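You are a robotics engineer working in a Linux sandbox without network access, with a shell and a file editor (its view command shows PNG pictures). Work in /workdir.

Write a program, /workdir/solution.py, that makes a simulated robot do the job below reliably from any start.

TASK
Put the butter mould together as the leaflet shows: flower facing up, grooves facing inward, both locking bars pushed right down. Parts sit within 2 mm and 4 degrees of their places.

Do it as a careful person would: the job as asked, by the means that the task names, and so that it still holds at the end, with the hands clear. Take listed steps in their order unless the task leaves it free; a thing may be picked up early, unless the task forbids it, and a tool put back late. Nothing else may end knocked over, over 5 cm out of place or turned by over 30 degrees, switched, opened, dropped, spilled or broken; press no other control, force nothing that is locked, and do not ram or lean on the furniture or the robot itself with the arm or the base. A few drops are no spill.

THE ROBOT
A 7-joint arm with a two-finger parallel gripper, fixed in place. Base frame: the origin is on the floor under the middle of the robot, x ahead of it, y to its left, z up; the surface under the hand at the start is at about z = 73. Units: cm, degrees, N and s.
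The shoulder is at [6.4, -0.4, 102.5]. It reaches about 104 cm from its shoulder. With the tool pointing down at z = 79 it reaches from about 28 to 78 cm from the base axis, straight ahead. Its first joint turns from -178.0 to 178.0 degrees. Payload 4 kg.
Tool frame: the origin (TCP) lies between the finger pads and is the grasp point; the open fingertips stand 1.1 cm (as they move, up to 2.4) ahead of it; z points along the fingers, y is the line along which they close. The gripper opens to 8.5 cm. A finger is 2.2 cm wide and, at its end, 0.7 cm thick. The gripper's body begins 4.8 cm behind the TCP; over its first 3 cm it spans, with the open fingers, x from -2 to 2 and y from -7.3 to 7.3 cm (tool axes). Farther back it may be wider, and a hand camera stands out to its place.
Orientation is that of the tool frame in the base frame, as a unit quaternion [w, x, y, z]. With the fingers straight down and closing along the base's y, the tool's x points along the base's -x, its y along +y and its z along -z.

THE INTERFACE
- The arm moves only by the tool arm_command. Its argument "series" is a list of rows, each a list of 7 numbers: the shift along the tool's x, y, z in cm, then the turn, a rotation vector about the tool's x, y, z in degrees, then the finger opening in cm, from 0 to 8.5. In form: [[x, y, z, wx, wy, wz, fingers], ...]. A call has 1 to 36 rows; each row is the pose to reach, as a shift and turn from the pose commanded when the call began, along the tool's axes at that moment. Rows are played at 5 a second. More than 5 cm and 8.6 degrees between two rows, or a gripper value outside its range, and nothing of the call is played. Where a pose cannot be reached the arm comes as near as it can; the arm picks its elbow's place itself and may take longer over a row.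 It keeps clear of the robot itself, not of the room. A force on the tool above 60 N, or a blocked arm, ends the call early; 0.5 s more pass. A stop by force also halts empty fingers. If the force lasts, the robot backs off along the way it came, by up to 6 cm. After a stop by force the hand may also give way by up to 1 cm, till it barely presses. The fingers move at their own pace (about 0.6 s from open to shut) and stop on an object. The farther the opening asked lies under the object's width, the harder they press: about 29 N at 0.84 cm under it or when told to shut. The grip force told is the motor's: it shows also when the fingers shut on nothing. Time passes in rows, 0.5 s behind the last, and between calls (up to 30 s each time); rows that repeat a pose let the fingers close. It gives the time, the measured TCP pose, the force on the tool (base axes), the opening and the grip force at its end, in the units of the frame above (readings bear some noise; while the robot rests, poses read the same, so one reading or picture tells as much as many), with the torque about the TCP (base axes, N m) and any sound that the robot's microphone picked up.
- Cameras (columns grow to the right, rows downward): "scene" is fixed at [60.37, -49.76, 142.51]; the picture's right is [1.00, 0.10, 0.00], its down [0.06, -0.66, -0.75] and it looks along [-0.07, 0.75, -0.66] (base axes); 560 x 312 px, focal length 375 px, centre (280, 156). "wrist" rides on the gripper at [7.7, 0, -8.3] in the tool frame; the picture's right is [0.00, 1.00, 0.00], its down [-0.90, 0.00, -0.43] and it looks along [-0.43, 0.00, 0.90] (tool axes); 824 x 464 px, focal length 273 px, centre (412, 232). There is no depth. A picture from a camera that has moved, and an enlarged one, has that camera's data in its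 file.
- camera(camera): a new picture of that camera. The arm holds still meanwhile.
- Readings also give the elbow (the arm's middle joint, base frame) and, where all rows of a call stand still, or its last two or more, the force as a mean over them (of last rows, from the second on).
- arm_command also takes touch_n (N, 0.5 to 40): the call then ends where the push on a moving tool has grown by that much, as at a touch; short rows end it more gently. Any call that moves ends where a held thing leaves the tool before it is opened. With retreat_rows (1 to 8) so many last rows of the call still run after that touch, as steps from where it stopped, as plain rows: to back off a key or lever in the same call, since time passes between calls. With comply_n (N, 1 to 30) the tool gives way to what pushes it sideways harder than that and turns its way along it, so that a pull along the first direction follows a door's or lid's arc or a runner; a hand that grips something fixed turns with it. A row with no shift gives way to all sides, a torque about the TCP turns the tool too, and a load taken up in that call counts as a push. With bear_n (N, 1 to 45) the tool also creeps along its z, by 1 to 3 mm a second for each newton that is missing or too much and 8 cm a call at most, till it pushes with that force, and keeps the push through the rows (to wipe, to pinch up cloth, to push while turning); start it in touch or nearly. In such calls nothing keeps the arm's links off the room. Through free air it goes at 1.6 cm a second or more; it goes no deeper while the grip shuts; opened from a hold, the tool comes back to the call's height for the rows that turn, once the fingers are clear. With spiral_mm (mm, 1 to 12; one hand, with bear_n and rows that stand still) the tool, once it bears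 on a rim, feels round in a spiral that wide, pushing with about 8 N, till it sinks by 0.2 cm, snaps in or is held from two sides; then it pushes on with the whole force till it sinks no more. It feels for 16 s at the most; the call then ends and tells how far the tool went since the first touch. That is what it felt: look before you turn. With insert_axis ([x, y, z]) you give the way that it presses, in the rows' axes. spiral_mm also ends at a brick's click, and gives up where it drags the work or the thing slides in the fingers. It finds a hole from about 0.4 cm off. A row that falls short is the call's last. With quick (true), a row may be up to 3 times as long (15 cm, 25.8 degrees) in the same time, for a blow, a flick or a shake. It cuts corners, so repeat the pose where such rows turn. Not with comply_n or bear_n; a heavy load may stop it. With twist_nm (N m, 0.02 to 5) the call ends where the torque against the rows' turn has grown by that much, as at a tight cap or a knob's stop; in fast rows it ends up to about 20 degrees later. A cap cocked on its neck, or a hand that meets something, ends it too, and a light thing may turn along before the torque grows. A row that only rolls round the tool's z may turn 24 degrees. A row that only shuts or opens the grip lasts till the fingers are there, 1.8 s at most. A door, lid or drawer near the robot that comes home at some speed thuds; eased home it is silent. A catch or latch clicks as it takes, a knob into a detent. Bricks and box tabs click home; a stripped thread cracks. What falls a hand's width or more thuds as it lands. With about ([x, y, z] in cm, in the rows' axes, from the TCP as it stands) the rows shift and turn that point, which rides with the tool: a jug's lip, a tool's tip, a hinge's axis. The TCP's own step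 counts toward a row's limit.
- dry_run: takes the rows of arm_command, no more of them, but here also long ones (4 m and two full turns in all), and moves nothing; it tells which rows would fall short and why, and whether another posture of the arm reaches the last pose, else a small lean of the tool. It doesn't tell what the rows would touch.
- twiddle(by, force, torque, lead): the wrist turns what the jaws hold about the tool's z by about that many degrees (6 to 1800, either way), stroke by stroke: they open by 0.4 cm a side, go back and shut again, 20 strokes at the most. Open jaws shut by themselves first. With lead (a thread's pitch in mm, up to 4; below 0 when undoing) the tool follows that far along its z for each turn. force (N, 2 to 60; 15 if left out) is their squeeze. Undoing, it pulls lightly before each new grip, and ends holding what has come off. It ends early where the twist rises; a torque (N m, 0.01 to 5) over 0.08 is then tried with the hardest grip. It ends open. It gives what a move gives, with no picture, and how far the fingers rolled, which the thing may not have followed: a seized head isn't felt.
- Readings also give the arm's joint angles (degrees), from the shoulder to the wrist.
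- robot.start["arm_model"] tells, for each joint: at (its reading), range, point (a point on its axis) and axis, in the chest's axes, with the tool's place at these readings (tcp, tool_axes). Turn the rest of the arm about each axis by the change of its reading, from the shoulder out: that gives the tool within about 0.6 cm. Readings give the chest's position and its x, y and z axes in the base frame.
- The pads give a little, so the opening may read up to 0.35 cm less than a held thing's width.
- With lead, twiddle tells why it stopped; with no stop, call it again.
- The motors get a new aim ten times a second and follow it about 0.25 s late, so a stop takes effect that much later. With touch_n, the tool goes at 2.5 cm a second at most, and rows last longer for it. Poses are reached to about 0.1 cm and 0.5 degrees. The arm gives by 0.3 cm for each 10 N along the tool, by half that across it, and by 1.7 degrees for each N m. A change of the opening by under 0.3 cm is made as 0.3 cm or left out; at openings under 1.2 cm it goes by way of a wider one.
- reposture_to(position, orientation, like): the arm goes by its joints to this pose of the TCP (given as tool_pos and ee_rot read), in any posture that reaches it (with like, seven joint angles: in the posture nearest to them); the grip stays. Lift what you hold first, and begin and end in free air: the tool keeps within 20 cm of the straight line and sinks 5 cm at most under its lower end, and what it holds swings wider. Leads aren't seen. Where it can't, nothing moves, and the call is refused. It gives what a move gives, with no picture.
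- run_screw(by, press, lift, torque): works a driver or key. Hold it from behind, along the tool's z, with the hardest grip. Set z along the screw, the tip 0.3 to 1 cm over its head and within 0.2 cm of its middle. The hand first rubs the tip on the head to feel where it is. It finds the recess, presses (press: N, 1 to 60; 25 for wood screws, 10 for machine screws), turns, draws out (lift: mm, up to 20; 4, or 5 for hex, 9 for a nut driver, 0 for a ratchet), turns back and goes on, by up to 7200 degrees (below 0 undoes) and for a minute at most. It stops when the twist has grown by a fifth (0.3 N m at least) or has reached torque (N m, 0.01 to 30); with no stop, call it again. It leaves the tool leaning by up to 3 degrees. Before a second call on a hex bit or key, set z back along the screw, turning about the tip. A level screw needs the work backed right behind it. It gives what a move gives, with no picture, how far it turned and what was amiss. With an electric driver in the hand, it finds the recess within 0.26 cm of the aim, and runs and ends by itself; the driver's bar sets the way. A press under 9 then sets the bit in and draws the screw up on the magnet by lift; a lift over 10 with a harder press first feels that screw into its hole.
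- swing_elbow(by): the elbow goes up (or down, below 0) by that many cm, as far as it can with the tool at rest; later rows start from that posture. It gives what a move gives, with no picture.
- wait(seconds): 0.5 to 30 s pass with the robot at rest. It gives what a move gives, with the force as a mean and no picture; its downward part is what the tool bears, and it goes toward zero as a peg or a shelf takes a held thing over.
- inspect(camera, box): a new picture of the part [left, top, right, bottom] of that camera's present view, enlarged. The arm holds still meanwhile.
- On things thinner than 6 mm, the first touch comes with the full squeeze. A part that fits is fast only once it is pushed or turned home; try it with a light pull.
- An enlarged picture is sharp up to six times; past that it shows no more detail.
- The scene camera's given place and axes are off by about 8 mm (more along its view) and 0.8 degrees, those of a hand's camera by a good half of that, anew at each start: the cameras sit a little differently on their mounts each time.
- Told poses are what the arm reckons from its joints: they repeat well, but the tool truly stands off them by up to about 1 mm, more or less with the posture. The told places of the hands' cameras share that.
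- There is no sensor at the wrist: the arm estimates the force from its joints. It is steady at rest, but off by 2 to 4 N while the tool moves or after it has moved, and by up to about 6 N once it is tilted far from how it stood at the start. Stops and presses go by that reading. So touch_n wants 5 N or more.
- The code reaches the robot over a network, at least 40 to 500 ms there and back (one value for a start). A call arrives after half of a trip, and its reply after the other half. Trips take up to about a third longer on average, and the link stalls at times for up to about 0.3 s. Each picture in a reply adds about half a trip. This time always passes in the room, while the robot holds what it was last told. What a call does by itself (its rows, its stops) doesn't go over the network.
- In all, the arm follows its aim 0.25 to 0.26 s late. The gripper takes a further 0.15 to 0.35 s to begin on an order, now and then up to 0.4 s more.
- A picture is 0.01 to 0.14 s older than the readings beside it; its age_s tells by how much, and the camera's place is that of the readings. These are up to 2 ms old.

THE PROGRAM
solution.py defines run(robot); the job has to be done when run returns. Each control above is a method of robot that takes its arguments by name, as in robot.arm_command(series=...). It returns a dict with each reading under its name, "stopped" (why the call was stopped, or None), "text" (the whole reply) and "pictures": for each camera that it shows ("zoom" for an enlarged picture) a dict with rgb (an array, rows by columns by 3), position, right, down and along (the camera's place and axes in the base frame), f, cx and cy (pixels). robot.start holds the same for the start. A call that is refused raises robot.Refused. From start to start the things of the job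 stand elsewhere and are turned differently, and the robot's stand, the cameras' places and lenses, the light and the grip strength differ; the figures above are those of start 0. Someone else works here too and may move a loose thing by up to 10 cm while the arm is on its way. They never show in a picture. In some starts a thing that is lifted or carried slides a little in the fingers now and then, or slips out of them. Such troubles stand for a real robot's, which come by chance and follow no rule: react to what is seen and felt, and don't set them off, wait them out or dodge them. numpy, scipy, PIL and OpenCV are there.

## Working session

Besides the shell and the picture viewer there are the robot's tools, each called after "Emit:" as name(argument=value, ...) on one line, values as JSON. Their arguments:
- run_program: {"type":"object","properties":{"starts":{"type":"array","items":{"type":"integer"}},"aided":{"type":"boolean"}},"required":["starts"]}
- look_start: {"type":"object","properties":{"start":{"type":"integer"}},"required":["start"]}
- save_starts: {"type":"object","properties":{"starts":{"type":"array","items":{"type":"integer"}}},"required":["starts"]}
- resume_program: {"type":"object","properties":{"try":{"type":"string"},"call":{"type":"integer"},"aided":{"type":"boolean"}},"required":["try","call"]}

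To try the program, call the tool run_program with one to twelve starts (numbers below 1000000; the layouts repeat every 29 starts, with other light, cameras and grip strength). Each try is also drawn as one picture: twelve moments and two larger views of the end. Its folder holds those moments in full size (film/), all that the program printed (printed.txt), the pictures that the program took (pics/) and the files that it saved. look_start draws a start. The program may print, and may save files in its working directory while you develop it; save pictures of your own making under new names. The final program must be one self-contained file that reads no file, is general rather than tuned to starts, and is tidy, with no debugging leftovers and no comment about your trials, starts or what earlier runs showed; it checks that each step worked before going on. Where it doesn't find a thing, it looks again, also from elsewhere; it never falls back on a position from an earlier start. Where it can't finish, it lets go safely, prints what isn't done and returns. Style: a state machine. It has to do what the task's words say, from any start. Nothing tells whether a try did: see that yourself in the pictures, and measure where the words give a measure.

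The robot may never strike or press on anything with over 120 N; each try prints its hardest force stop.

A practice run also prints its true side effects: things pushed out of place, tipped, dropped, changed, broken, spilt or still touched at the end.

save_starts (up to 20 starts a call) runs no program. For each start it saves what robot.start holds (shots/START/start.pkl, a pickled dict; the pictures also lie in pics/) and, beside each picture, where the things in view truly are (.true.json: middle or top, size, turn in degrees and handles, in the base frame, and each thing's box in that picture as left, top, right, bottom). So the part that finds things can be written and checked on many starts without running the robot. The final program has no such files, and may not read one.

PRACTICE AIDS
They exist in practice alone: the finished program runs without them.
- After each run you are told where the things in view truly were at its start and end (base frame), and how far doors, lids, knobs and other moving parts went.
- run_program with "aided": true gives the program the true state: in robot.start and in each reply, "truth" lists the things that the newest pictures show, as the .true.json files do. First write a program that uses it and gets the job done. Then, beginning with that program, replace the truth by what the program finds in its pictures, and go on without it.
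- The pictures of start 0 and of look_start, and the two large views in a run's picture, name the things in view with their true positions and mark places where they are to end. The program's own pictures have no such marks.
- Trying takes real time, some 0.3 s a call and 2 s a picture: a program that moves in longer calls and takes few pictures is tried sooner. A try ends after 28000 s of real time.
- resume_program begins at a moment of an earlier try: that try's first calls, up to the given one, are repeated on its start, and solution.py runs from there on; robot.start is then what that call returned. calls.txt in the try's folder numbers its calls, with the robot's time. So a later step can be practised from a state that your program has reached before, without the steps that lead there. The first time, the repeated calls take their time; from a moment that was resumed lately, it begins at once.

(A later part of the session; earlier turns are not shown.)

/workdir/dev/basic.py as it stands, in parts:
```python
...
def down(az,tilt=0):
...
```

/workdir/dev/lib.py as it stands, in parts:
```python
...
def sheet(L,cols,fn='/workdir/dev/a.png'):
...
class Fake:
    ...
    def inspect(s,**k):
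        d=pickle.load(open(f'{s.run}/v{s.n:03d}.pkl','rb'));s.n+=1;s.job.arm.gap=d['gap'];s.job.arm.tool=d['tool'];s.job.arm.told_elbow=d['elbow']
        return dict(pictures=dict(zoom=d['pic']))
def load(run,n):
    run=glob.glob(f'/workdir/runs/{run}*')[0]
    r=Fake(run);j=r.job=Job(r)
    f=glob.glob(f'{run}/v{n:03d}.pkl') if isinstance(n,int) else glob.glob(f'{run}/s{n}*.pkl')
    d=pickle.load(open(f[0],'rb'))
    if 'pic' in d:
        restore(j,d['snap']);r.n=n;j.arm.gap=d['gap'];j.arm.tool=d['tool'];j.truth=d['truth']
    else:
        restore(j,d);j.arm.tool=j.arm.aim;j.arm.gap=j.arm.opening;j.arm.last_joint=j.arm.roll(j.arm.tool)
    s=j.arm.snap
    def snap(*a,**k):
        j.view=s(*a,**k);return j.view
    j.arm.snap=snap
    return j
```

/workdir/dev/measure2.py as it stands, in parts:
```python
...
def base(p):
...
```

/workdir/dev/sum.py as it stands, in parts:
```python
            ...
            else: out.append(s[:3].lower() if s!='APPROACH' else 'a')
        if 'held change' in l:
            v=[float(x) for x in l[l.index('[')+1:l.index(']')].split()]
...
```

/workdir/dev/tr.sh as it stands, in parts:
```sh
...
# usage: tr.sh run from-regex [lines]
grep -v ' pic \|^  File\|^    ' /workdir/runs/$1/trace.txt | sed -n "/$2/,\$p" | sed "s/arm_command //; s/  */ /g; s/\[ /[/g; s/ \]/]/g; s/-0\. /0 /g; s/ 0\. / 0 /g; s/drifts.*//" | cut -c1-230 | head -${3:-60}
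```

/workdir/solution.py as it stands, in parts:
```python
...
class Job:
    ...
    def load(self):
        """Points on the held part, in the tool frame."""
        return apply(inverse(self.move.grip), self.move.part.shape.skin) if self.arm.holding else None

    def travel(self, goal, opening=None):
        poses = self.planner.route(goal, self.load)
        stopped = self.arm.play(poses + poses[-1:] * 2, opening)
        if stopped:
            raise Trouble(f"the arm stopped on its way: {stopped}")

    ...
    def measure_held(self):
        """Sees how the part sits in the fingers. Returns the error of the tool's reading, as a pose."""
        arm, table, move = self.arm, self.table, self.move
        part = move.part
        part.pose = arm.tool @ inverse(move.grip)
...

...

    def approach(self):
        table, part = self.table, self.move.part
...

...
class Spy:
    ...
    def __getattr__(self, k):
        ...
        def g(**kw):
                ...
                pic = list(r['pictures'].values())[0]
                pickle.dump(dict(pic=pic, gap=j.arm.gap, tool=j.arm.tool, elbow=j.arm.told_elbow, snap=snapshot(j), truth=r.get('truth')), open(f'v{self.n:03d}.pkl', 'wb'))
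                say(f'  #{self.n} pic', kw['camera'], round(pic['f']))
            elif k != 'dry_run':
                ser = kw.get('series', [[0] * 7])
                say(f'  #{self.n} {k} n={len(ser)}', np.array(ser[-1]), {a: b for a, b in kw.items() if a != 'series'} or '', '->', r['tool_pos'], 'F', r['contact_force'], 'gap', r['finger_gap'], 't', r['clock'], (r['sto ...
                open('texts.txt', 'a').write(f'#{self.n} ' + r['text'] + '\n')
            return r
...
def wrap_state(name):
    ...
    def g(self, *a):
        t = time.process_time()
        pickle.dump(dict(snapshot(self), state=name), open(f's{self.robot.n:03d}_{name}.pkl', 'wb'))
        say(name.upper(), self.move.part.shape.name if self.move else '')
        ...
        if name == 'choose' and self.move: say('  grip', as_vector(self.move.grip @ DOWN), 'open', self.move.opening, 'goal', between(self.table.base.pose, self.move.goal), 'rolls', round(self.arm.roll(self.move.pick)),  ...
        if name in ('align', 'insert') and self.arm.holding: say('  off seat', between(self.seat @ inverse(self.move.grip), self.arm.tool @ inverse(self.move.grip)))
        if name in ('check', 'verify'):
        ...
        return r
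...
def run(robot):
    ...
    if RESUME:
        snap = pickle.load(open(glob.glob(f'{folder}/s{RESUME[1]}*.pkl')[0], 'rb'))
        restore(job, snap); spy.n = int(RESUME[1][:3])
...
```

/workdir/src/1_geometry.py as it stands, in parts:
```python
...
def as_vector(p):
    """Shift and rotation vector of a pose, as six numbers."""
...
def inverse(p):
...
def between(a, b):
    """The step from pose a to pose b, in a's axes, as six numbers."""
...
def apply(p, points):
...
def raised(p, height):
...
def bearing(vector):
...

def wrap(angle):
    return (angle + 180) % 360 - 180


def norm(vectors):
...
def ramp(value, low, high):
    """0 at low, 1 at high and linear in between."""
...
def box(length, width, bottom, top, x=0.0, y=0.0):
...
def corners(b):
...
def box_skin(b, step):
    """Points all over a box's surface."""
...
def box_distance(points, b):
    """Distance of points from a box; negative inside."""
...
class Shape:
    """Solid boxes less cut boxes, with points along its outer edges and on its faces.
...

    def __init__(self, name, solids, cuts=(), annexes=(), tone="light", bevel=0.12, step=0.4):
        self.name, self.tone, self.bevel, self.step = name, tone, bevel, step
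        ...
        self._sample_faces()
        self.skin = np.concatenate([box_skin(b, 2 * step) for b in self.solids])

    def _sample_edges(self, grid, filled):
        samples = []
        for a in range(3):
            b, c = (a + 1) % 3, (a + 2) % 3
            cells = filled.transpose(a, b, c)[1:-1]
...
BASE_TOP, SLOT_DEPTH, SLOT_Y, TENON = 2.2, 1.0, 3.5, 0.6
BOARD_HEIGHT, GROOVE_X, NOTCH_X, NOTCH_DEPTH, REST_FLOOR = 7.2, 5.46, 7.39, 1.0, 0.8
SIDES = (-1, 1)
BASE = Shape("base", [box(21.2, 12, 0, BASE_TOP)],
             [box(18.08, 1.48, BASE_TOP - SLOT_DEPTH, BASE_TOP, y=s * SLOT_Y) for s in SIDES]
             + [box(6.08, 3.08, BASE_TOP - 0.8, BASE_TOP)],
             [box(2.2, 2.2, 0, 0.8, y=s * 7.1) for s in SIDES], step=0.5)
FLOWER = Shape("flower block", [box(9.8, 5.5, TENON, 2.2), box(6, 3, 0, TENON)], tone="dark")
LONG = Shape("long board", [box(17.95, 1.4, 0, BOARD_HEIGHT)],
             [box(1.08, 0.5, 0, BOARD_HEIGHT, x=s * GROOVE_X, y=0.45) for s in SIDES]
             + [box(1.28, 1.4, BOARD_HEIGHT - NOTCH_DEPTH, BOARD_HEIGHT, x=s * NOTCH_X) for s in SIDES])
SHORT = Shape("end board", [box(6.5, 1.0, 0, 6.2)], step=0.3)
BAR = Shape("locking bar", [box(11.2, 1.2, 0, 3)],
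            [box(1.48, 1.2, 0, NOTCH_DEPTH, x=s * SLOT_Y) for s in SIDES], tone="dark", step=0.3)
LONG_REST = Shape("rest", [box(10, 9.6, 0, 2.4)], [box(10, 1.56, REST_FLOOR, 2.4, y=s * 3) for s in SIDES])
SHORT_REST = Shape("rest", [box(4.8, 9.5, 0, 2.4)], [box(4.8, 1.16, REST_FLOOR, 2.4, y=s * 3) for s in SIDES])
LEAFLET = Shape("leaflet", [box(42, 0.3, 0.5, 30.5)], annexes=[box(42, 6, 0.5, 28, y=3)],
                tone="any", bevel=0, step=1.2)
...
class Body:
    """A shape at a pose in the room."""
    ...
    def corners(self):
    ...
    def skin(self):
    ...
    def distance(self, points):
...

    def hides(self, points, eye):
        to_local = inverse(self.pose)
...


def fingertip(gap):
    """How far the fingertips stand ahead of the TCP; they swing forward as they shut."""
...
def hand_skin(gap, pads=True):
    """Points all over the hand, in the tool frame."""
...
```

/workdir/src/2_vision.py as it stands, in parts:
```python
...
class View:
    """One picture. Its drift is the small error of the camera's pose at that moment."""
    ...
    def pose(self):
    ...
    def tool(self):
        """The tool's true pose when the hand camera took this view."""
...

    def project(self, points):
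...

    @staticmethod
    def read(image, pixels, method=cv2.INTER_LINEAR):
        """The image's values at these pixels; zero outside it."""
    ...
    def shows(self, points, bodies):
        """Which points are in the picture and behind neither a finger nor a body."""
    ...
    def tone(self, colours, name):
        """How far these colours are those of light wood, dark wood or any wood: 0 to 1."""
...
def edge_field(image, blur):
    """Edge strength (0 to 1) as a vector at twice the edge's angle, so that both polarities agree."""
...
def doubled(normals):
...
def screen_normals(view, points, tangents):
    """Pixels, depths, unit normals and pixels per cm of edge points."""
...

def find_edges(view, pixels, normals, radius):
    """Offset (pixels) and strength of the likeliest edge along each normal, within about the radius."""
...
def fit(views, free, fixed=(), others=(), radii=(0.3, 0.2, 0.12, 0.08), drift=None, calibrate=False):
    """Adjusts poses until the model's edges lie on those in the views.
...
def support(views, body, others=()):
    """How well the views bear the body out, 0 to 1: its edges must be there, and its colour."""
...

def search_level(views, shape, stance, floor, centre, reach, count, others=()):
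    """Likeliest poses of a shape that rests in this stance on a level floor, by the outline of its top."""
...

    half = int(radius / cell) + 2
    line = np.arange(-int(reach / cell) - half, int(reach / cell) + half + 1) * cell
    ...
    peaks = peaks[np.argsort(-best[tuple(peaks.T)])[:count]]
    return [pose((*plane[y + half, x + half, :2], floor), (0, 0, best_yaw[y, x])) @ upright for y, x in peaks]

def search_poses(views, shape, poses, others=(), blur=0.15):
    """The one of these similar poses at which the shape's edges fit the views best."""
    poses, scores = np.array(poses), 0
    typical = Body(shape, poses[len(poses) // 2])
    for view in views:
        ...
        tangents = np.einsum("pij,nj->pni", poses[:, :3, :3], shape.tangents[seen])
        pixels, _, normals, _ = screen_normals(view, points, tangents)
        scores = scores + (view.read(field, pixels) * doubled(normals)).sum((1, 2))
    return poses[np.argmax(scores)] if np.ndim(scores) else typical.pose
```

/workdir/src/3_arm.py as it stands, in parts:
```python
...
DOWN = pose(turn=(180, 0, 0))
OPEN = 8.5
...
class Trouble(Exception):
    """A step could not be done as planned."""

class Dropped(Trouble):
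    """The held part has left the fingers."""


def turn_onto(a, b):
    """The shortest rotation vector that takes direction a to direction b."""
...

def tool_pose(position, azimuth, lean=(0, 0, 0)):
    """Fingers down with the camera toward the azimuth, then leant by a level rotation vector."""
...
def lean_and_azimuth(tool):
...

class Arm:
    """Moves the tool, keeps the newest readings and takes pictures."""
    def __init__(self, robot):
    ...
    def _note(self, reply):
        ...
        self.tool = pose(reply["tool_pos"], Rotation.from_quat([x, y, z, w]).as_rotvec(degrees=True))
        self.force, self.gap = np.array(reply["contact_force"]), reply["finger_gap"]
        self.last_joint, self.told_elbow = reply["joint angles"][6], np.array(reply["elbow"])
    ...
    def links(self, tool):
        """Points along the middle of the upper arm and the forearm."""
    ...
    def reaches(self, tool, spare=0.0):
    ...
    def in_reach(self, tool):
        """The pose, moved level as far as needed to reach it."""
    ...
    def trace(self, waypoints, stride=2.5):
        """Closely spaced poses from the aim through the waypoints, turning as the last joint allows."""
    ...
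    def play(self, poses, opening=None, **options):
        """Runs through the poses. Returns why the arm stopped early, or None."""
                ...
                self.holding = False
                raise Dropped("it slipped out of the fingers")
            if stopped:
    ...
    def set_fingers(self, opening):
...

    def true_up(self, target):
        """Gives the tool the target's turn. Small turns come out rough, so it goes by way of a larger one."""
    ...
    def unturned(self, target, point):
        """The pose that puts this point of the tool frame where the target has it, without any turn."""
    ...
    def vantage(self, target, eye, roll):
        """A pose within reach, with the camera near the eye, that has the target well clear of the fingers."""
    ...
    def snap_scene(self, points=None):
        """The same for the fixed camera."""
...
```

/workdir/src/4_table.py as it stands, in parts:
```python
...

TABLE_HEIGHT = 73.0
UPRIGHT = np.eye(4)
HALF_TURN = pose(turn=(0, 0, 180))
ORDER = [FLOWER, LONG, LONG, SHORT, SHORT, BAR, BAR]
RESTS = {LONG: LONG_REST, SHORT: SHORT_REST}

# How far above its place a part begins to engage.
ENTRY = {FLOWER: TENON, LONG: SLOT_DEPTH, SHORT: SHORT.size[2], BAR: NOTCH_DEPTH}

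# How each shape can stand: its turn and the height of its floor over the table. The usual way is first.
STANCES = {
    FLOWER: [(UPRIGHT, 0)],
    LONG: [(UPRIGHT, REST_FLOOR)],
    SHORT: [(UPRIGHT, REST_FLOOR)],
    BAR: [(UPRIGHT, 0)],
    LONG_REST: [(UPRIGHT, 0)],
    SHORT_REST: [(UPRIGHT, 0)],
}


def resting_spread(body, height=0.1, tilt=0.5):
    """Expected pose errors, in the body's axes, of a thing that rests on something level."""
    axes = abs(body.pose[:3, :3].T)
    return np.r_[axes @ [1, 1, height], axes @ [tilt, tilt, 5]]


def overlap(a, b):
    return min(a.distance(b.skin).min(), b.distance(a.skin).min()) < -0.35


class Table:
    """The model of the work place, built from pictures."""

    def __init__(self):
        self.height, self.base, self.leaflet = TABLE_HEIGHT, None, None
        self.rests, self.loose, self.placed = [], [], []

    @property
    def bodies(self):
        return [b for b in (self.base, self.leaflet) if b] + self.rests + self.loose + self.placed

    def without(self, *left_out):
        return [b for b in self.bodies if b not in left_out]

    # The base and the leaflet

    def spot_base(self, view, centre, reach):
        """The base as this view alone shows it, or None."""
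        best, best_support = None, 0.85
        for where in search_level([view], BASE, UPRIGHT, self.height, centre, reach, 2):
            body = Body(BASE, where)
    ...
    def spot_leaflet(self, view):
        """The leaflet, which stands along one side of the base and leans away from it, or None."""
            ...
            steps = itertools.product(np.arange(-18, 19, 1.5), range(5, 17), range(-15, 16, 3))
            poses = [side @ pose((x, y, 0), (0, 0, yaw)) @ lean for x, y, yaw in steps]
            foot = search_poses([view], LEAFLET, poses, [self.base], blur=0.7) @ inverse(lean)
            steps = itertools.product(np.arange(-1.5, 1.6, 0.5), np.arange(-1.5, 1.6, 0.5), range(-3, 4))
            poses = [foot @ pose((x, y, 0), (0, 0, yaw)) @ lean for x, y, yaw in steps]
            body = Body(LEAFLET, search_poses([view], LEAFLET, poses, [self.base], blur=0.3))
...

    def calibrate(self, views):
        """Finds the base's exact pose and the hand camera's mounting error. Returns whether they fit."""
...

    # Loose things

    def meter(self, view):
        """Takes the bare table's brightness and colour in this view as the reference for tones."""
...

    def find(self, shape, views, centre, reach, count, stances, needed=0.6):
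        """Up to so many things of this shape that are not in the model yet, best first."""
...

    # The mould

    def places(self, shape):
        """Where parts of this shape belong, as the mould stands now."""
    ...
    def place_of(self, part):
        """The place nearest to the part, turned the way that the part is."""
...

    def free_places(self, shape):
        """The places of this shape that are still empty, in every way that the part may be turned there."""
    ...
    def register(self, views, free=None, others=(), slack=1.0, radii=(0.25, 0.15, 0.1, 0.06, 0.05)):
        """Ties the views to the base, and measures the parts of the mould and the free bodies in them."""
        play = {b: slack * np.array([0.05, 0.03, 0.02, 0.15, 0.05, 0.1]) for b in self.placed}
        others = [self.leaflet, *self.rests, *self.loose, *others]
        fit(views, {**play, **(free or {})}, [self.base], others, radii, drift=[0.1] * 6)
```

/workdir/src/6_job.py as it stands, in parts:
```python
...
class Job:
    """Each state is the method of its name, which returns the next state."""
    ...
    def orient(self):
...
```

View /workdir/dev/a.png

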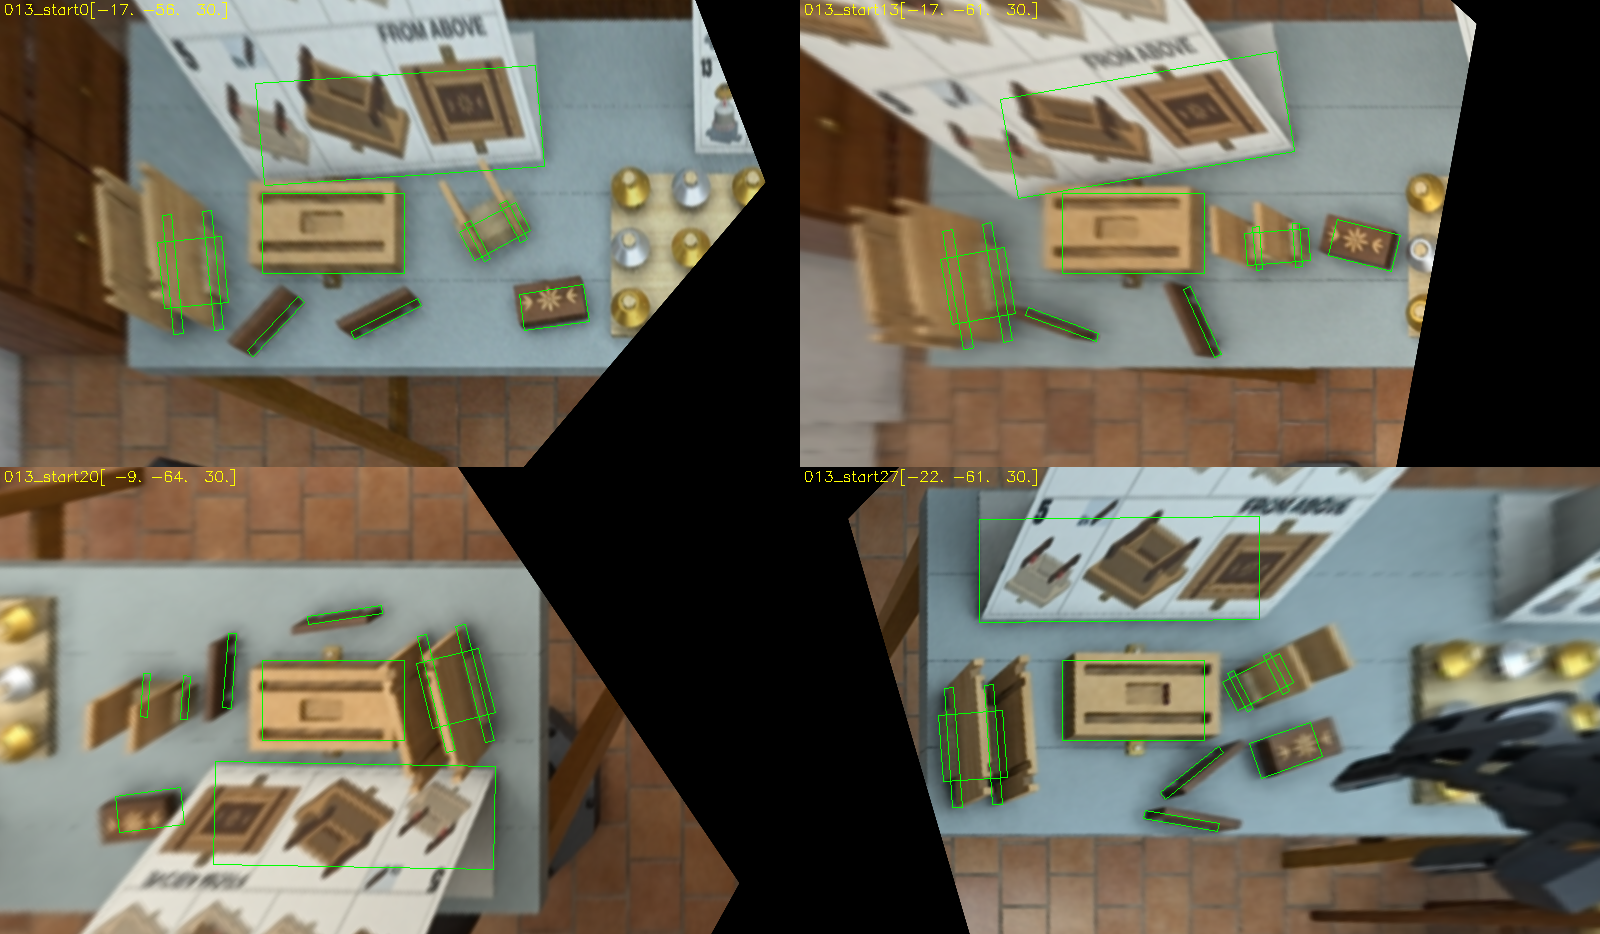

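```bash
cd /workdir; cat > dev/t_gap.py <<'E'
exec(open('/workdir/dev/lib.py').read())
for s in range(29):
    st=pickle.load(open(f'/workdir/shots/{s}/start.pkl','rb'))
    class R: start=st
    j=Job(R); j.orient(); base=j.table.base.pose
    if (j.table.leaflet.centre-j.table.base.centre)@base[:3,1]<0: base=base@HALF_TURN
    th={}
    for f in glob.glob(f'/workdir/shots/{s}/pics/*.true.json'):
        for t in json.load(open(f))['things']: th[(t['name'],tuple(t['centre']))]=t
    o=[]
    for (n,c),t in sorted(th.items()):
        p=apply(inverse(base),c)
        if 'flower' in n or 'bar' in n or 'drain' in n: o.append(f"{n.split()[1][:2]}({p[0]:.0f},{p[1]:.0f},{(t['yaw']-bearing(base[:3,0]))%180:.0f})")
    cones=[apply(inverse(base),c)[0] for (n,c) in th if 'cone' in n]
    print(s,apply(inverse(base),j.arm.shoulder)[:2].round(),' '.join(o),'cone',round(min(cones,key=abs),1) if cones else '')
E
python dev/t_gap.py
```

```text
0 [-18. -55.] fl(33,-12,8) lo(-8,-14,136) lo(8,-13,116) cone 
1 [ -9. -56.] fl(28,-10,24) lo(-10,-12,146) lo(8,-8,125) cone 42.1
2 [-15. -57.] fl(33,-15,6) lo(-3,-14,12) lo(12,-15,132) cone 
3 [ -8. -57.] fl(26,-11,28) lo(-16,-7,162) lo(9,-11,110) cone 
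4 [-17. -62.] fl(18,-8,174) lo(-8,-15,82) lo(6,-16,89) cone 45.3
5 [ -6. -56.] fl(27,-8,141) lo(-19,-17,83) lo(-5,-13,71) dr(54,-4,180) cone 45.5
6 [ -7. -56.] fl(24,-7,179) lo(-8,-14,101) lo(9,-12,35) cone 
7 [-11. -60.] fl(28,-7,165) lo(-3,-14,129) lo(10,-9,100) cone 46.5
8 [-12. -61.] fl(24,-10,30) lo(-8,-10,45) lo(11,-8,153) cone 43.6
9 [-17. -60.] fl(23,-8,152) lo(-1,-9,58) lo(14,2,6) cone 
10 [ -2. -61.] fl(22,-10,142) lo(-10,-11,145) lo(13,-0,10) dr(53,-3,1) cone 43.8
11 [ -7. -67.] fl(32,-14,40) lo(-4,-13,27) lo(7,-14,50) cone 44.3
12 [-16. -55.] fl(29,0,99) lo(-12,-9,27) lo(4,-8,93) cone 
13 [-17. -62.] fl(34,-2,166) lo(-11,-14,70) lo(10,-14,25) cone 44.1
14 [ -2. -67.] fl(2,-14,3) lo(-9,-14,38) lo(12,-13,163) cone 
15 [ -7. -57.] fl(31,-1,154) lo(-7,-13,23) lo(23,-12,118) dr(54,-5,179) cone 44.8
16 [-11. -62.] fl(17,-10,149) lo(-5,-14,153) lo(5,-11,129) cone 
17 [ -6. -57.] fl(27,-10,122) lo(-7,-10,111) lo(15,-10,122) cone 45.2
18 [-11. -62.] fl(26,-11,45) lo(-4,-15,105) lo(8,-14,39) cone 
19 [ -2. -56.] fl(17,-13,178) lo(-9,-13,137) lo(4,-12,132) cone 
20 [ 8. 64.] fl(28,17,7) lo(16,-4,176) lo(-2,-12,98) cone 44.9
21 [-12. -63.] fl(28,-14,137) lo(-2,-17,147) lo(11,-9,158) cone 
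22 [-16. -57.] fl(31,-12,142) lo(-10,-10,26) lo(13,-15,41) cone 
23 [-10. -57.] fl(32,-13,26) lo(-7,-9,27) lo(5,-11,112) cone 47.5
24 [-12. -60.] fl(21,-10,121) lo(-15,-11,39) lo(-3,-9,76) cone 43.4
25 [-18. -56.] fl(18,-11,104) lo(-7,-14,78) lo(7,-13,86) cone 
26 [-17. -51.] fl(29,-13,18) lo(-2,-12,16) lo(12,-12,115) cone 
27 [-21. -61.] fl(23,-7,19) lo(8,-17,80) lo(9,-10,129) cone 
28 [-16. -51.] fl(34,-3,174) lo(-13,0,159) lo(4,-13,93) cone 
```

```bash
cd /workdir; cp -r src dev/src_v1
python - <<'E'
import re
p='src/2_vision.py'; s=open(p).read()
s=s.replace('''    @staticmethod
    def read(''','''    def at_heights(self, pixel, heights):
        """The points at these heights that lie behind the pixel."""
        eye, ray = self.pose[:3, 3], self.pose[:3, :3] @ np.r_[(pixel - self.middle) / self.f, 1]
        return eye + np.outer(np.subtract(heights, eye[2]) / min(ray[2], -0.1), ray)

    @staticmethod
    def read(''')
s+='''

# A part that has fallen may lie in any way. It is found from straight edges that several views agree on.


def edge_response(view, field, points, tangents):
    """How far the picture has an edge at each of these points, running along its tangent."""
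    pixels, _, normals, _ = screen_normals(view, points, tangents)
    return (view.read(field, pixels) * doubled(normals)).sum(-1)


def strange_lines(view, bodies, count):
    """The longest straight edges of wood in the picture that belong to none of the bodies."""
    known = np.ones(view.image.shape[:2], np.uint8)
    for body in bodies:
        points = apply(body.pose, body.shape.points)
        seen = view.shows(points, bodies)
        half = 0.6 * body.shape.step * body.shape.tangents[seen] @ body.pose[:3, :3].T
        pixels = view.project(np.stack([points[seen] - half, points[seen] + half], 1))[0]
        cv2.polylines(known, list(np.rint(pixels).astype(np.int32)), False, 0, 7)
    found = [cv2.createLineSegmentDetector().detect(np.uint8((view.image[..., c] - 2.9) * 93))[0] for c in (0, 2)]
    lines = np.concatenate([np.zeros((0, 1, 4))] + [f for f in found if f is not None]).reshape(-1, 2, 2)
    chosen = []
    for a, b in lines[np.argsort(-norm(lines[:, 1] - lines[:, 0]))]:
        pixels, aside = np.linspace(a, b, 12), 3 * (b - a)[::-1] * [1, -1] / norm(b - a)
        wood = max(view.tone(view.read(view.image, pixels + s * aside), "wood").mean() for s in SIDES)
        if len(chosen) < count and wood > 0.5 and view.read(known * view.clear, pixels).mean() > 0.5:
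            chosen.append((a, b))
            cv2.line(known, np.rint(a).astype(int), np.rint(b).astype(int), 0, 3)
    return chosen


def strange_edges(views, fields, bodies, floor, longest):
    """Those lines as pairs of points in the room, at the heights where the other views have them too."""
    heights, shares = floor + np.arange(0, 20, 0.25), np.linspace(0.1, 0.9, 6)[:, None]
    edges = []
    for view in views:
        for line in strange_lines(view, bodies, 30):
            a, b = np.broadcast_arrays(view.at_heights(line[0], heights)[None],
                                       view.at_heights(line[1], heights)[:, None])
            likely = (norm(b - a) > 2) & (norm(b - a) < longest + 0.5)
            if likely.any():
                a, along = a[likely], (b - a)[likely]
                points = a[:, None] + shares * along[:, None]
                score = sum(edge_response(other, field, points, along[:, None]).mean(1)
                            for other, field in zip(views, fields) if other is not view)
                best = score.argmax()
                if min(body.distance(points[best]).max() for body in bodies) > 0.3:
                    edges.append((score[best] * norm(along[best]) ** 0.3, a[best], a[best] + along[best]))
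    return [edge[1:] for edge in sorted(edges, key=lambda edge: -edge[0])[:24]]


def search_fallen(views, shape, floor, count, others):
    """Likeliest poses, in any stance, of the shape's main block: it has a corner at an end of a strange edge."""
    fields = [edge_field(view.image, 2.0) * view.clear[..., None] for view in views]
    block = Shape("block", shape.solids[:1], step=shape.size.max() / 9)
    size, poses = block.size, []
    for edge in strange_edges(views, fields, others, floor, size.max()):
        length = norm(edge[1] - edge[0])
        for (a, b), order in itertools.product((edge, edge[::-1]), map(list, itertools.permutations(range(3)))):
            if 0.3 * size[order[0]] < length < size[order[0]] + 0.5:
                first = Rotation.from_rotvec(turn_onto([1, 0, 0], b - a), degrees=True)
                axes = (first * Rotation.from_euler("x", np.arange(0, 360, 4)[:, None], degrees=True)).as_matrix()
                where = np.tile(np.eye(4), (len(axes), 1, 1))
                where[:, :3, order] = axes * np.linalg.det(np.eye(3)[order])
                where[:, :3, 3] = a + axes @ (size[order] / 2 - [0.05, 0.08, 0.08]) - where[:, :3, :3] @ block.centre
                poses += list(where[(where[:, 2, :3] @ corners(block.bounds).T + where[:, 2, 3:]).min(1) > floor - 0.6])
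    if not poses:
        return []
    poses, scores = np.array(poses), 0
    points = np.einsum("pij,nj->pni", poses[:, :3, :3], block.points) + poses[:, None, :3, 3]
    tangents = np.einsum("pij,nj->pni", poses[:, :3, :3], block.tangents)
    middles = poses[:, :3, :3] @ block.centre + poses[:, :3, 3]
    inner = (points[:, ::3] - middles[:, None]) * 0.7 + middles[:, None]
    for view, field in zip(views, fields):
        eyes = np.einsum("pij,pi->pj", poses[:, :3, :3], view.pose[:3, 3] - poses[:, :3, 3])
        facing = (np.einsum("nij,pnj->pni", block.normals, eyes[:, None] - block.points) > 0).any(-1)
        wood = view.tone(view.read(view.image, view.project(inner)[0]), "wood").mean(1)
        scores = scores + wood * (edge_response(view, field, points, tangents) * facing).sum(1) / facing.sum(1)
    outlines, best = abs(points - middles[:, None]).max(1), []
    while len(best) < count and scores.max() > 0:
        i = scores.argmax()
        best.append(poses[i])
        scores[norm(middles - middles[i]) + norm(outlines - outlines[i]) < 0.8] = 0
    return best
'''
s=s.replace('''        pixels, _, normals, _ = screen_normals(view, points, tangents)
        scores = scores + (view.read(field, pixels) * doubled(normals)).sum((1, 2))
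''','''        scores = scores + edge_response(view, field, points, tangents).sum(1)
''')
# move edge_response ahead of its users
m=re.search(r'def edge_response.*?\n\n\n',s,re.S); s=s.replace(m.group(0),'')
s=s.replace('def find_edges(',m.group(0)+'def find_edges(')
open(p,'w').write(s)

p='src/3_arm.py'; s=open(p).read()
m=re.search(r'def turn_onto.*?\n\n\n',s,re.S); s=s.replace(m.group(0),'')
s=s.replace('''class Dropped(Trouble):
    """The held part has left the fingers."""


''','')
s=s.replace('raise Dropped("it slipped out of the fingers")','raise Trouble("the part slipped out of the fingers")')
s=s.replace('''class Arm:''','''def withdrawn(tool, distance):
    """The tool moved upward in the plane of its pads."""
    up = np.array([0, 0, 1]) - tool[2, 1] * tool[:3, 1]
    return pose(distance * up / norm(up)) @ tool


def steep(tool):
    """Whether the fingers point downward enough for work on the table."""
    return tool[2, 2] < -0.48 and abs(tool[2, 1]) < 0.72


class Arm:''')
s=s.replace('''    def true_up(self''','''    def feel_in(self):
        """Lets a part that bears on the rim of its joint feel its way in."""
        self.play([self.aim], bear_n=10, spiral_mm=2.5, insert_axis=(-self.aim[2, :3]).tolist())
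        self.aim = self.tool

    def true_up(self''')
open(p,'w').write(s)
p='src/1_geometry.py'; g=open(p).read()
g=g.replace('def wrap(angle)',m.group(0)+'def wrap(angle)')
g=g.replace('''    def __init__(self, name, solids, cuts=(), annexes=(), tone="light", bevel=0.12, step=0.4):''','''    def __init__(self, name, solids, cuts=(), annexes=(), tone="light", bevel=0.12, step=0.4):''')
open(p,'w').write(g)
E
grep -n "turn_onto" src/*.py | head -3
```

```text
src/1_geometry.py:53:def turn_onto(a, b):
src/2_vision.py:367:                first = Rotation.from_rotvec(turn_onto([1, 0, 0], b - a), degrees=True)
src/3_arm.py:22:    lean = turn_onto([0, 0, -1], tool[:3, 2])
```

```bash
cd /workdir
python - <<'E'
p='src/2_vision.py'; s=open(p).read()
a=s.index('def search_level'); b=s.index('    half = int(radius / cell) + 2')
s=s[:a]+'''def search_upright(views, shape, floor, centre, reach, count, others=()):
    """Likeliest poses of a shape that stands on a level floor, by the outline of its top."""
    cell, radius, top = 0.25, norm(shape.size) / 2, shape.bounds[1, 2]
    on_top = shape.points[:, 2] > top - 0.01
    outline, tangents = shape.points[on_top], shape.tangents[on_top]
    faces = shape.face_points[shape.face_points[:, 2] > top - 0.01]

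'''+s[b:]
s=s.replace('best_yaw[y, x])) @ upright for y, x in peaks]','best_yaw[y, x])) for y, x in peaks]')
open(p,'w').write(s)

p='src/1_geometry.py'; s=open(p).read()
s=s.replace('''        self.skin = np.concatenate([box_skin(b, 2 * step) for b in self.solids])
''','''        self.skin = np.concatenate([box_skin(b, 2 * step) for b in self.solids])

    def contains(self, points):
        points = points[..., None, :]
        return ((points >= self.cells[:, 0]) & (points <= self.cells[:, 1])).all(-1).any(-1)
''')
s=s.replace('''    def hides(self''','''    def overlaps(self, other):
        """Whether the two would have to share the same room."""
        return any(b.shape.contains(apply(inverse(b.pose) @ a.pose, a.shape.face_points - 0.3 * a.shape.face_normals))
                   .mean() > 0.04 for a, b in ((self, other), (other, self)))

    def hides(self''')
open(p,'w').write(s)

p='src/4_table.py'; s=open(p).read()
a=s.index('TABLE_HEIGHT = 73.0'); b=s.index('    # The base and the leaflet')
s=s[:a]+'''TABLE_HEIGHT = 73.0
HALF_TURN = pose(turn=(0, 0, 180))
ORDER = [FLOWER, LONG, LONG, SHORT, SHORT, BAR, BAR]
STOCK = [LONG, LONG, SHORT, SHORT, LONG_REST, SHORT_REST, FLOWER, BAR, BAR]
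FLOORS = {LONG: REST_FLOOR, SHORT: REST_FLOOR}
LOOSE_SPREAD = [0.6] * 3 + [6] * 3


def resting_spread(where, height=0.1, tilt=0.5):
    """Expected pose errors, in its own axes, of a thing that rests on something level."""
    axes = abs(where[:3, :3].T)
    return np.r_[axes @ [1, 1, height], axes @ [tilt, tilt, 5]]


def look_alikes(shape, where):
    """The different ways that a part can lie with its main block at this pose."""
    middle = pose(shape.solids[0].mean(0))
    turns = [(0, 0, 0), (180, 0, 0), (0, 180, 0), (0, 0, 180)][:4 if shape is LONG else 2]
    poses = [where @ middle @ pose(turn=turn) @ inverse(middle) for turn in turns]
    return [max(poses, key=lambda p: p[2, 2])] if shape is SHORT else poses


class Table:
    """The model of the work place, built from pictures."""

    def __init__(self):
        self.height, self.base, self.leaflet, self.off_top = TABLE_HEIGHT, None, None, None
        self.loose, self.placed = [], []

    @property
    def bodies(self):
        return [b for b in (self.base, self.leaflet) if b] + self.loose + self.placed

    def without(self, *left_out):
        return [b for b in self.bodies if b not in left_out]

'''+s[b:]
s=s.replace('search_level([view], BASE, UPRIGHT, self.height,','search_upright([view], BASE, self.height,')
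a=s.index('    def find(self'); b=s.index('    # The mould')
s=s[:a]+'''    def chart(self, views):
        """Notes where the table's top ends, or is taken up by things that the model doesn't have."""
        line = np.arange(-50, 51)
        points = apply(self.base.pose, np.array(list(itertools.product(line, line, [0]))))
        votes = 1.0 * (np.min([b.distance(points) for b in self.bodies], axis=0) < 1.5)
        for view in (v for v in views if v.table_level is not None):
            colours = view.read(view.image, view.project(points)[0])
            bare = (view.tone(colours, "wood") < 0.3) & (abs(colours[:, 1] - view.table_level) < 0.7)
            votes += view.shows(points, self.bodies) * (bare - 0.6)
        top = cv2.medianBlur(np.uint8(votes > 0).reshape(len(line), -1), 5)
        regions = cv2.connectedComponents(top, connectivity=4)[1].ravel()
        self.off_top = cKDTree(points[regions != regions[len(regions) // 2], :2])

    def margin(self, points):
        """How far these points lie inside the table's top, seen from above."""
        return self.off_top.query(points[..., :2])[0]

    def lacking(self, shape):
        return STOCK.count(shape) - sum(b.shape is shape for b in self.loose + self.placed)

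    def upright_guesses(self, shape, views, centre, reach, floor):
        poses = search_upright(views, shape, self.height + floor, centre, reach, self.lacking(shape) + 3,
                               [self.leaflet])
        return poses + [p @ HALF_TURN for p in poses if shape is LONG]

    def fallen_guesses(self, shape, views):
        return [p for where in search_fallen(views, shape, self.height, 6, self.bodies)
                for p in look_alikes(shape, where)]

    def rate(self, body, views, spread):
        """Fits the body to the views, and tells how well they bear it out."""
        others = self.without(body)
        fit(views, {body: spread}, others=others, radii=(0.25, 0.15, 0.1))
        sunk = body.skin[:, 2].min() < self.height - 0.4
        return 0 if sunk else support(views, body, others)

    def adopt(self, rated, needed):
        """Adds the best of these (support, body) pairs to the model, as far as such things are lacking."""
        for value, body in sorted(rated, key=lambda pair: -pair[0]):
            if value > needed and self.lacking(body.shape) and not any(map(body.overlaps, self.bodies)):
                self.loose.append(body)

    def take_stock(self, views):
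        """Finds the rests and the parts as they stand before the work."""
        for shape in dict.fromkeys(STOCK):
            guesses = self.upright_guesses(shape, views, self.base.centre, 42, FLOORS.get(shape, 0))
            bodies = [Body(shape, where) for where in guesses]
            self.adopt([(self.rate(b, views, resting_spread(b.pose)), b) for b in bodies], 0.6)

    def revise(self, views, centre, reach):
        """Brings the model up to date with close views of one region."""
        self.register(views)
        doubtful = [b for b in self.loose + self.topmost if norm((b.centre - centre)[:2]) < reach
                    and self.rate(b, views, LOOSE_SPREAD) < 0.8]
        self.loose, self.placed = ([b for b in some if b not in doubtful] for some in (self.loose, self.placed))
        for shape in dict.fromkeys(STOCK):
            if self.lacking(shape):
                guesses = [b.pose for b in doubtful if b.shape is shape]
                for floor in {0, FLOORS.get(shape, 0)}:
                    guesses += self.upright_guesses(shape, views, centre, reach, floor)
                bodies = [Body(shape, where) for where in guesses + self.fallen_guesses(shape, views) * (shape in ORDER)]
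                self.adopt([(self.rate(b, views, LOOSE_SPREAD), b) for b in bodies], 0.65)

'''+s[b:]
s=s.replace('''    def places(self, shape):''','''    @property
    def due(self):
        """The shape that comes next, or None."""
        return next((s for s in ORDER if sum(b.shape is s for b in self.placed) < ORDER.count(s)), None)

    @property
    def topmost(self):
        """The parts of the mould that no later part shuts in."""
        return [b for b in self.placed if b.shape is self.placed[-1].shape]

    def places(self, shape):''')
s=s.replace('''    def free_places(self''','''    def seated(self, part):
        """Whether the part sits at its place."""
        place = self.place_of(part)
        offset = part.centre - apply(place, part.shape.centre)
        return norm(offset[:2]) < 0.2 and abs(offset[2]) < 0.2 and norm(between(place, part.pose)[3:]) < 3

    def free_places(self''')
s=s.replace('[self.leaflet, *self.rests, *self.loose, *others]','[self.leaflet, *self.loose, *others]')
open(p,'w').write(s)
E
cat > src/5_plan.py <<'E'


# ----------------------------------------------------------------------------
# Planning: grips and free routes
# ----------------------------------------------------------------------------

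# How far the fingertips reach down a part's faces, how far above its place it begins to engage,
# and how far above its place the fingers have to let it go.
GRIP_DEPTH = {FLOWER: 1.3, LONG: 3.0, SHORT: 3.0, BAR: 1.5}
ENTRY = {FLOWER: TENON, LONG: SLOT_DEPTH, SHORT: SHORT.size[2], BAR: NOTCH_DEPTH}
LET_GO = {FLOWER: 0, LONG: 0, SHORT: 0, BAR: 0.62}

# The ways to set a part down, each with the number of turns that it then still needs.
STANCES = [(pose(), 0), (pose(turn=(0, 90, 0)), 1), (pose(turn=(0, -90, 0)), 1),
           (pose(turn=(180, 0, 0)), 2), (pose(turn=(90, 0, 0)), 2), (pose(turn=(-90, 0, 0)), 2)]


@dataclass
class Move:
    """How one part is to be moved: the tool's pose in the part's frame, the openings and the goal.

    The goal is either the part's place in the mould or, for a fresh grip, a free spot on the table.
    """
    part: Body
    grip: np.ndarray
    width: float
    opening: float
    goal: np.ndarray = None
    into_mould: bool = False

    @property
    def pick(self):
        return self.part.pose @ self.grip

    @property
    def entry(self):
        return ENTRY[self.part.shape] if self.into_mould else 0

    @property
    def let_go(self):
        return LET_GO[self.part.shape] if self.into_mould else 0


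def top_grip(shape, depth, tilt=0, flip=0, shift=0):
    """A grip across an upright part."""
    return (pose((shift, 0, shape.bounds[1, 2] - depth), (0, tilt, 0)) @ pose(turn=(0, 0, flip)) @ DOWN
            @ pose((0, 0, -fingertip(shape.size[1]))))


def insecurity(shape, grip, width):
    """How poorly the pads hold the part in this grip: by a small area, or far from its middle."""
    pad = np.array(list(itertools.product(np.arange(-1, 1.1, 0.2), [0], fingertip(width) - np.arange(0.1, 3.6, 0.2))))
    touching = np.all([shape.contains(apply(grip, pad + [0, s * (width / 2 - 0.05), 0])) for s in SIDES], axis=0)
    area = 0.04 * touching.sum()
    if area < 0.5:
        return np.inf
    return (1.5 + norm(apply(grip, pad[touching].mean(0)) - shape.centre)) / area


def any_grips(part):
    """Steep grips across the part as it lies, each with its insecurity and its width."""
    shape = part.shape
    floor = part.skin[:, 2].min() + 0.15
    for axis, angle, flip in itertools.product(np.flatnonzero(shape.size < OPEN - 1), range(0, 360, 15), (0, 180)):
        width = shape.size[axis]
        turn = pose()
        turn[:3, :3] = np.roll(np.eye(3), axis - 1, axis=0)
        turn = turn @ pose(turn=(0, angle, 0)) @ pose(turn=(0, 0, flip))
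        if not steep(part.pose @ turn):
            continue
        tips = [(x, y, 0) for x in (-1.1, 1.1) for y in (-width / 2, width / 2)]
        shifts = [0] if axis == 0 else [s for s in (0, -2, 2, -4, 4) if abs(s) < shape.size[0] / 2 - 1]
        for shift in shifts:
            tip = pose(shape.centre + [shift, 0, 0]) @ turn
            room = (apply(part.pose @ tip, tips)[:, 2].min() - floor) / -(part.pose @ tip)[2, 2]
            for depth in min(room, 1.5) - np.array([0, 0.7, 1.5, 2.5, 3.5]):
                grip = tip @ pose((0, 0, depth - fingertip(width)))
                poor = insecurity(shape, grip, width)
                if poor < 8:
                    yield poor, grip, width


class Planner:
    def __init__(self, arm, table):
        self.arm, self.table = arm, table

    def clearance(self, tool, gap, bodies, load=None):
        """The least distance of the arm, the hand and its load (points in the tool frame) from all else."""
        points = hand_skin(round(gap, 1))
        points = apply(tool, points if load is None else np.r_[points, load])
        least = min(points[:, 2].min() - self.table.height,
                    self.table.leaflet.distance(self.arm.links(tool)).min() - 5.5)
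        for body in bodies:
            near = points[norm(points - body.centre) < norm(body.shape.size) / 2 + 4]
            if len(near):
                least = min(least, body.distance(near).min() - (1.0 if body.shape is LEAFLET else 0))
        return least

    def lowest(self, tool, load=None):
        points = hand_skin(0.0)
        return apply(tool, points if load is None else np.r_[points, load])[:, 2].min()

    def headroom(self, part, tool):
        """How far the hand has to rise from this pose to be above the part."""
        return max(part.corners[:, 2].max() + 2 - self.lowest(tool), 3)

    def route(self, goal, load=None):
        """Poses to the goal that keep clear of everything: up, across and down. A load is carried low."""
        start, bodies, gap = self.arm.aim, self.table.bodies, max(self.arm.gap, self.arm.opening)
        wanted = min(2.0, *(self.clearance(p, gap, bodies, load) - 0.3 for p in (start, goal)))
        aside = self.table.leaflet.pose[:3, 1] * [-1, -1, 0]
        best, best_clearance = None, min(0.2, wanted)
        ways = [(12.5, 0), (12.5, 6), (18, 0), (18, 10), (24, 6), (32, 0), (38, 0)]
        for level, detour in ways if load is None else [(7, 0), (10, 0)] + ways:
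            waypoints = []
            for end in (start, goal):
                over = self.arm.in_reach(raised(end, max(self.table.height + level - self.lowest(end, load), 0)))
                waypoints.append([over, self.arm.in_reach(pose(detour * aside) @ over)][:2 if detour else 1])
            poses = self.arm.trace(waypoints[0] + waypoints[1][::-1] + [goal], 3.0)
            if all(self.arm.reaches(p, -0.5) for p in poses[1:]):
                clearance = min(self.clearance(p, gap, bodies, load) for p in poses)
                if clearance >= wanted:
                    return poses
                if clearance > best_clearance:
                    best, best_clearance = poses, clearance
        if best is None:
            raise Trouble("no free route")
        return best

    def room(self, tool, gaps, bodies, lift):
        """The clearance of the hand at work in this pose; none if it is out of reach there or above."""
        if not (self.arm.reaches(tool) and self.arm.reaches(raised(tool, lift))):
            return -np.inf
        return min(self.clearance(withdrawn(tool, h), gap, bodies) for gap in gaps for h in (0, lift / 2, lift))

    def slips_over(self, part, grip, width):
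        """Whether the hand gets into this grip from above with only its pads at the part."""
        tool, points = part.pose @ grip, hand_skin(width, pads=False)
        return all(part.distance(apply(withdrawn(tool, h), points)).min() > 0.05
                   for h in np.arange(0, self.headroom(part, tool), 1.5))

    def taking(self, part, grip, width, needed):
        """A move, as yet without a goal, that takes the part in this grip; None if there is no room for it."""
        if steep(part.pose @ grip) and self.slips_over(part, grip, width):
            for opening in (min(width + 2.0, OPEN), width + 1.2):
                if self.room(part.pose @ grip, (width, opening), self.table.without(part), 3.0) >= needed:
                    return Move(part, grip, width, opening)
        return None

    def room_at_goal(self, move):
        seat = raised(move.goal, move.let_go) @ move.grip
        return self.room(seat, (move.width, move.width + 0.8), self.table.without(move.part), move.entry + 2)

    def roll_cost(self, tool):
        roll = abs(self.arm.roll(tool))
        return roll / 200 + 3 * ramp(roll, 150, 170)

    def fitting(self, parts):
        """The best way to take one of these like parts and fit it into the mould, or None."""
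        shape, options = parts[0].shape, []
        goals = self.table.free_places(shape)
        tilts, shifts = (0, 8, -8, 16, -16, 24, -24, 32, -32, 40, -40), (0, 0.7, -0.7, 1.5, -1.5, 2.5, -2.5)
        for tilt, flip, shift, share in itertools.product(tilts, (0, 180), shifts, (1, 0.7)):
            corner = 1.1 * abs(np.sin(np.radians(tilt))) if shape.size[2] < 4 else 0
            grip = top_grip(shape, share * GRIP_DEPTH[shape] - corner / 2, tilt, flip, shift)
            cost = abs(tilt) / 8 + abs(shift) + 4 * (1 - share)
            for part, goal in itertools.product(parts, goals):
                pick, seat = part.pose @ grip, goal @ grip
                if steep(pick) and self.arm.reaches(pick) and self.arm.reaches(seat):
                    options.append((cost + self.roll_cost(pick) + self.roll_cost(seat), part, grip, goal))
        options.sort(key=lambda option: option[0])
        for needed, (_, part, grip, goal) in itertools.product((0.25, 0.05), options):
            move = self.taking(part, grip, shape.size[1], needed)
            if move:
                move.goal, move.into_mould = goal, True
                if self.room_at_goal(move) >= min(needed, 0.1):
                    return move
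        return None

    def shifting(self, part):
        """The best way to take the part and set it down on the table, nearer to upright; or None."""
        grips = [(poor / 2 + 3 * (part.pose @ grip)[2, 2] + self.roll_cost(part.pose @ grip), grip, width)
                 for poor, grip, width in any_grips(part) if self.arm.reaches(part.pose @ grip)]
        moves = ((cost, self.taking(part, grip, width, 0.05)) for cost, grip, width in grips)
        return self.setting_down([(cost, move) for cost, move in moves if move])

    def free_spots(self, part, stance):
        """Poses for the part in this stance on the bare table, with their costs, the best first."""
        table, shape, spots = self.table, part.shape, []
        low = apply(stance, corners(shape.bounds))[:, 2].min()
        standing = pose(-np.r_[apply(stance, shape.centre)[:2], low]) @ stance
        outline = apply(standing, box_skin(shape.bounds, 2.0)) * [1, 1, 0] + [0, 0, 1]
        for x, y in itertools.product(range(-45, 46, 3), repeat=2):
            centre = np.r_[apply(table.base.pose, (x, y, 0))[:2], table.height]
            if table.margin(centre) > 4:
                spots += [pose(centre, (0, 0, yaw)) for yaw in range(0, 360, 30)]
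        points = np.array([apply(spot, outline) for spot in spots])
        free = np.min([b.distance(points).min(1) for b in table.without(part)] + [table.margin(points).min(1) - 1], 0)
        order = [i for i in np.argsort(-free) if free[i] > 2]
        return [(8 / free[i], spots[i] @ standing) for i in order[:400]]

    def setting_down(self, moves):
        """Of these (cost, move) pairs, the one that sets its part down best, with that goal; or None."""
        for turns in range(3):
            options = []
            for stance in (stance for stance, needs in STANCES if needs == turns):
                usable = [(cost + 3 * (stance @ move.grip)[2, 2], move) for cost, move in moves
                          if steep(stance @ move.grip) and self.lowest(stance @ move.grip) - 0.1
                          > apply(stance, move.part.shape.skin)[:, 2].min()]
                spots = self.free_spots(usable[0][1].part, stance) if usable else []
                for (cost, move), (spot_cost, goal) in itertools.product(sorted(usable, key=lambda u: u[0])[:8], spots):
                    if self.arm.reaches(goal @ move.grip, 2):
                        options.append((cost + spot_cost + self.roll_cost(goal @ move.grip), move, goal))
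            for _, move, goal in sorted(options, key=lambda option: option[0])[:1500]:
                move = Move(move.part, move.grip, move.width, move.opening, goal)
                if self.stays_handy(move, turns):
                    return move
        return None

    def stays_handy(self, move, turns):
        """Whether the hand has room to set the part down at its goal, and to take it up from there."""
        shape, others = move.part.shape, self.table.without(move.part)
        grips = [(move.grip, move.width)]
        if turns < 2:
            grip = next(g for g in (top_grip(shape, 1, tilt) for tilt in (0, 40, -40)) if steep(move.goal @ g))
            grips.append((grip, shape.size[1]))
        for grip, width in grips:
            tool, points = move.goal @ grip, apply(move.goal @ grip, hand_skin(OPEN))
            if (not self.arm.reaches(tool, 2) or self.room(tool, (min(width + 2, OPEN),), others, 3) < 0.1
                    or (self.table.margin(points[points[:, 2] < self.table.height + 6]) < 1.5).any()):
                return False
        return self.slips_over(Body(shape, move.goal), move.grip, move.width)

    def pressing(self, bar):
        """The pose in which the shut fingers bear on the middle of the bar when it is right down."""
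        place, others = self.table.place_of(bar), self.table.without(bar)
        options = []
        for tilt, flip in itertools.product(range(-40, 41, 8), (0, 180)):
            tool = place @ pose((0, 0, BAR.size[2]), (0, tilt, 0)) @ pose(turn=(0, 0, flip)) @ DOWN
            tool = tool @ pose((-1.1 * np.clip(-10 * tool[2, 0], -1, 1), 0, -fingertip(0)))
            if self.room(tool, (0,), others, 3) > 0.3:
                turn = abs(self.arm.roll(tool) - self.arm.last_joint)
                options.append((abs(tilt) / 8 + turn / 100 + self.roll_cost(tool), tool))
        if not options:
            raise Trouble("the bar is out of reach")
        return min(options, key=lambda option: option[0])[1]
E
cat > src/6_job.py <<'E'


# ----------------------------------------------------------------------------
# The job, as a state machine
# ----------------------------------------------------------------------------

# Survey stops, in the base's frame: wrist roll, eye, target and whether wide and enlarged pictures are taken.
SURVEY = [(110, (-8, 4), (0, 0), False, True), (15, (-16, 2), (-12, -3), True, False),
          (0, (0, -14), (0, -3), True, True), (0, (0, 8), (0, 0), True, True),
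          (-15, (18, 0), (14, -3), True, False), (-110, (8, 4), (0, 0), False, True)]
EYE_HEIGHT = 42
SEARCH_REACH = 14
MOST_SETBACKS = 24


class State(Enum):
    ORIENT = auto()     # find the base and the leaflet
    CALIBRATE = auto()  # measure the base, the cameras and the loose things
    CHOOSE = auto()     # plan the next move
    APPROACH = auto()   # go over the part and look at it again
    GRASP = auto()
    CARRY = auto()
    ALIGN = auto()      # see how the part sits in the fingers, and bring it over its goal
    LOWER = auto()
    RELEASE = auto()
    PRESS = auto()      # push a locking bar right down
    CHECK = auto()      # see that the part sits at its place
    VERIFY = auto()     # see that the whole mould is right
    RECOVER = auto()    # after any trouble: empty the hand and lift it clear
    SEARCH = auto()     # find what has moved or fallen
    REPORT = auto()
    DONE = auto()


class Job:
    """Each state is the method of its name, which returns the next state or raises Trouble."""

    def __init__(self, robot):
        self.robot, self.arm, self.table = robot, Arm(robot), Table()
        self.planner = Planner(self.arm, self.table)
        self.move = self.seat = self.last_seen = None
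        self.setbacks, self.misses, self.verified = 0, 0, False

    def run(self, state=State.ORIENT):
        while state is not State.DONE:
            try:
                state = getattr(self, state.name.lower())()
            except (Trouble, self.robot.Refused) as trouble:
                print(f"{state.name.lower()}: {trouble}")
                self.setbacks += 1
                state = State.RECOVER if self.setbacks < MOST_SETBACKS + 4 else State.REPORT

    # Moving and looking

    @property
    def load(self):
        """Points on the held part, in the tool frame."""
        return apply(inverse(self.move.grip), self.move.part.shape.skin) if self.arm.holding else None

    def travel(self, goal, opening=None):
        poses = self.planner.route(goal, self.load)
        stopped = self.arm.play(poses + poses[-1:] * 2, opening)
        if stopped:
            raise Trouble(f"the arm stopped on its way: {stopped}")

    def lift(self):
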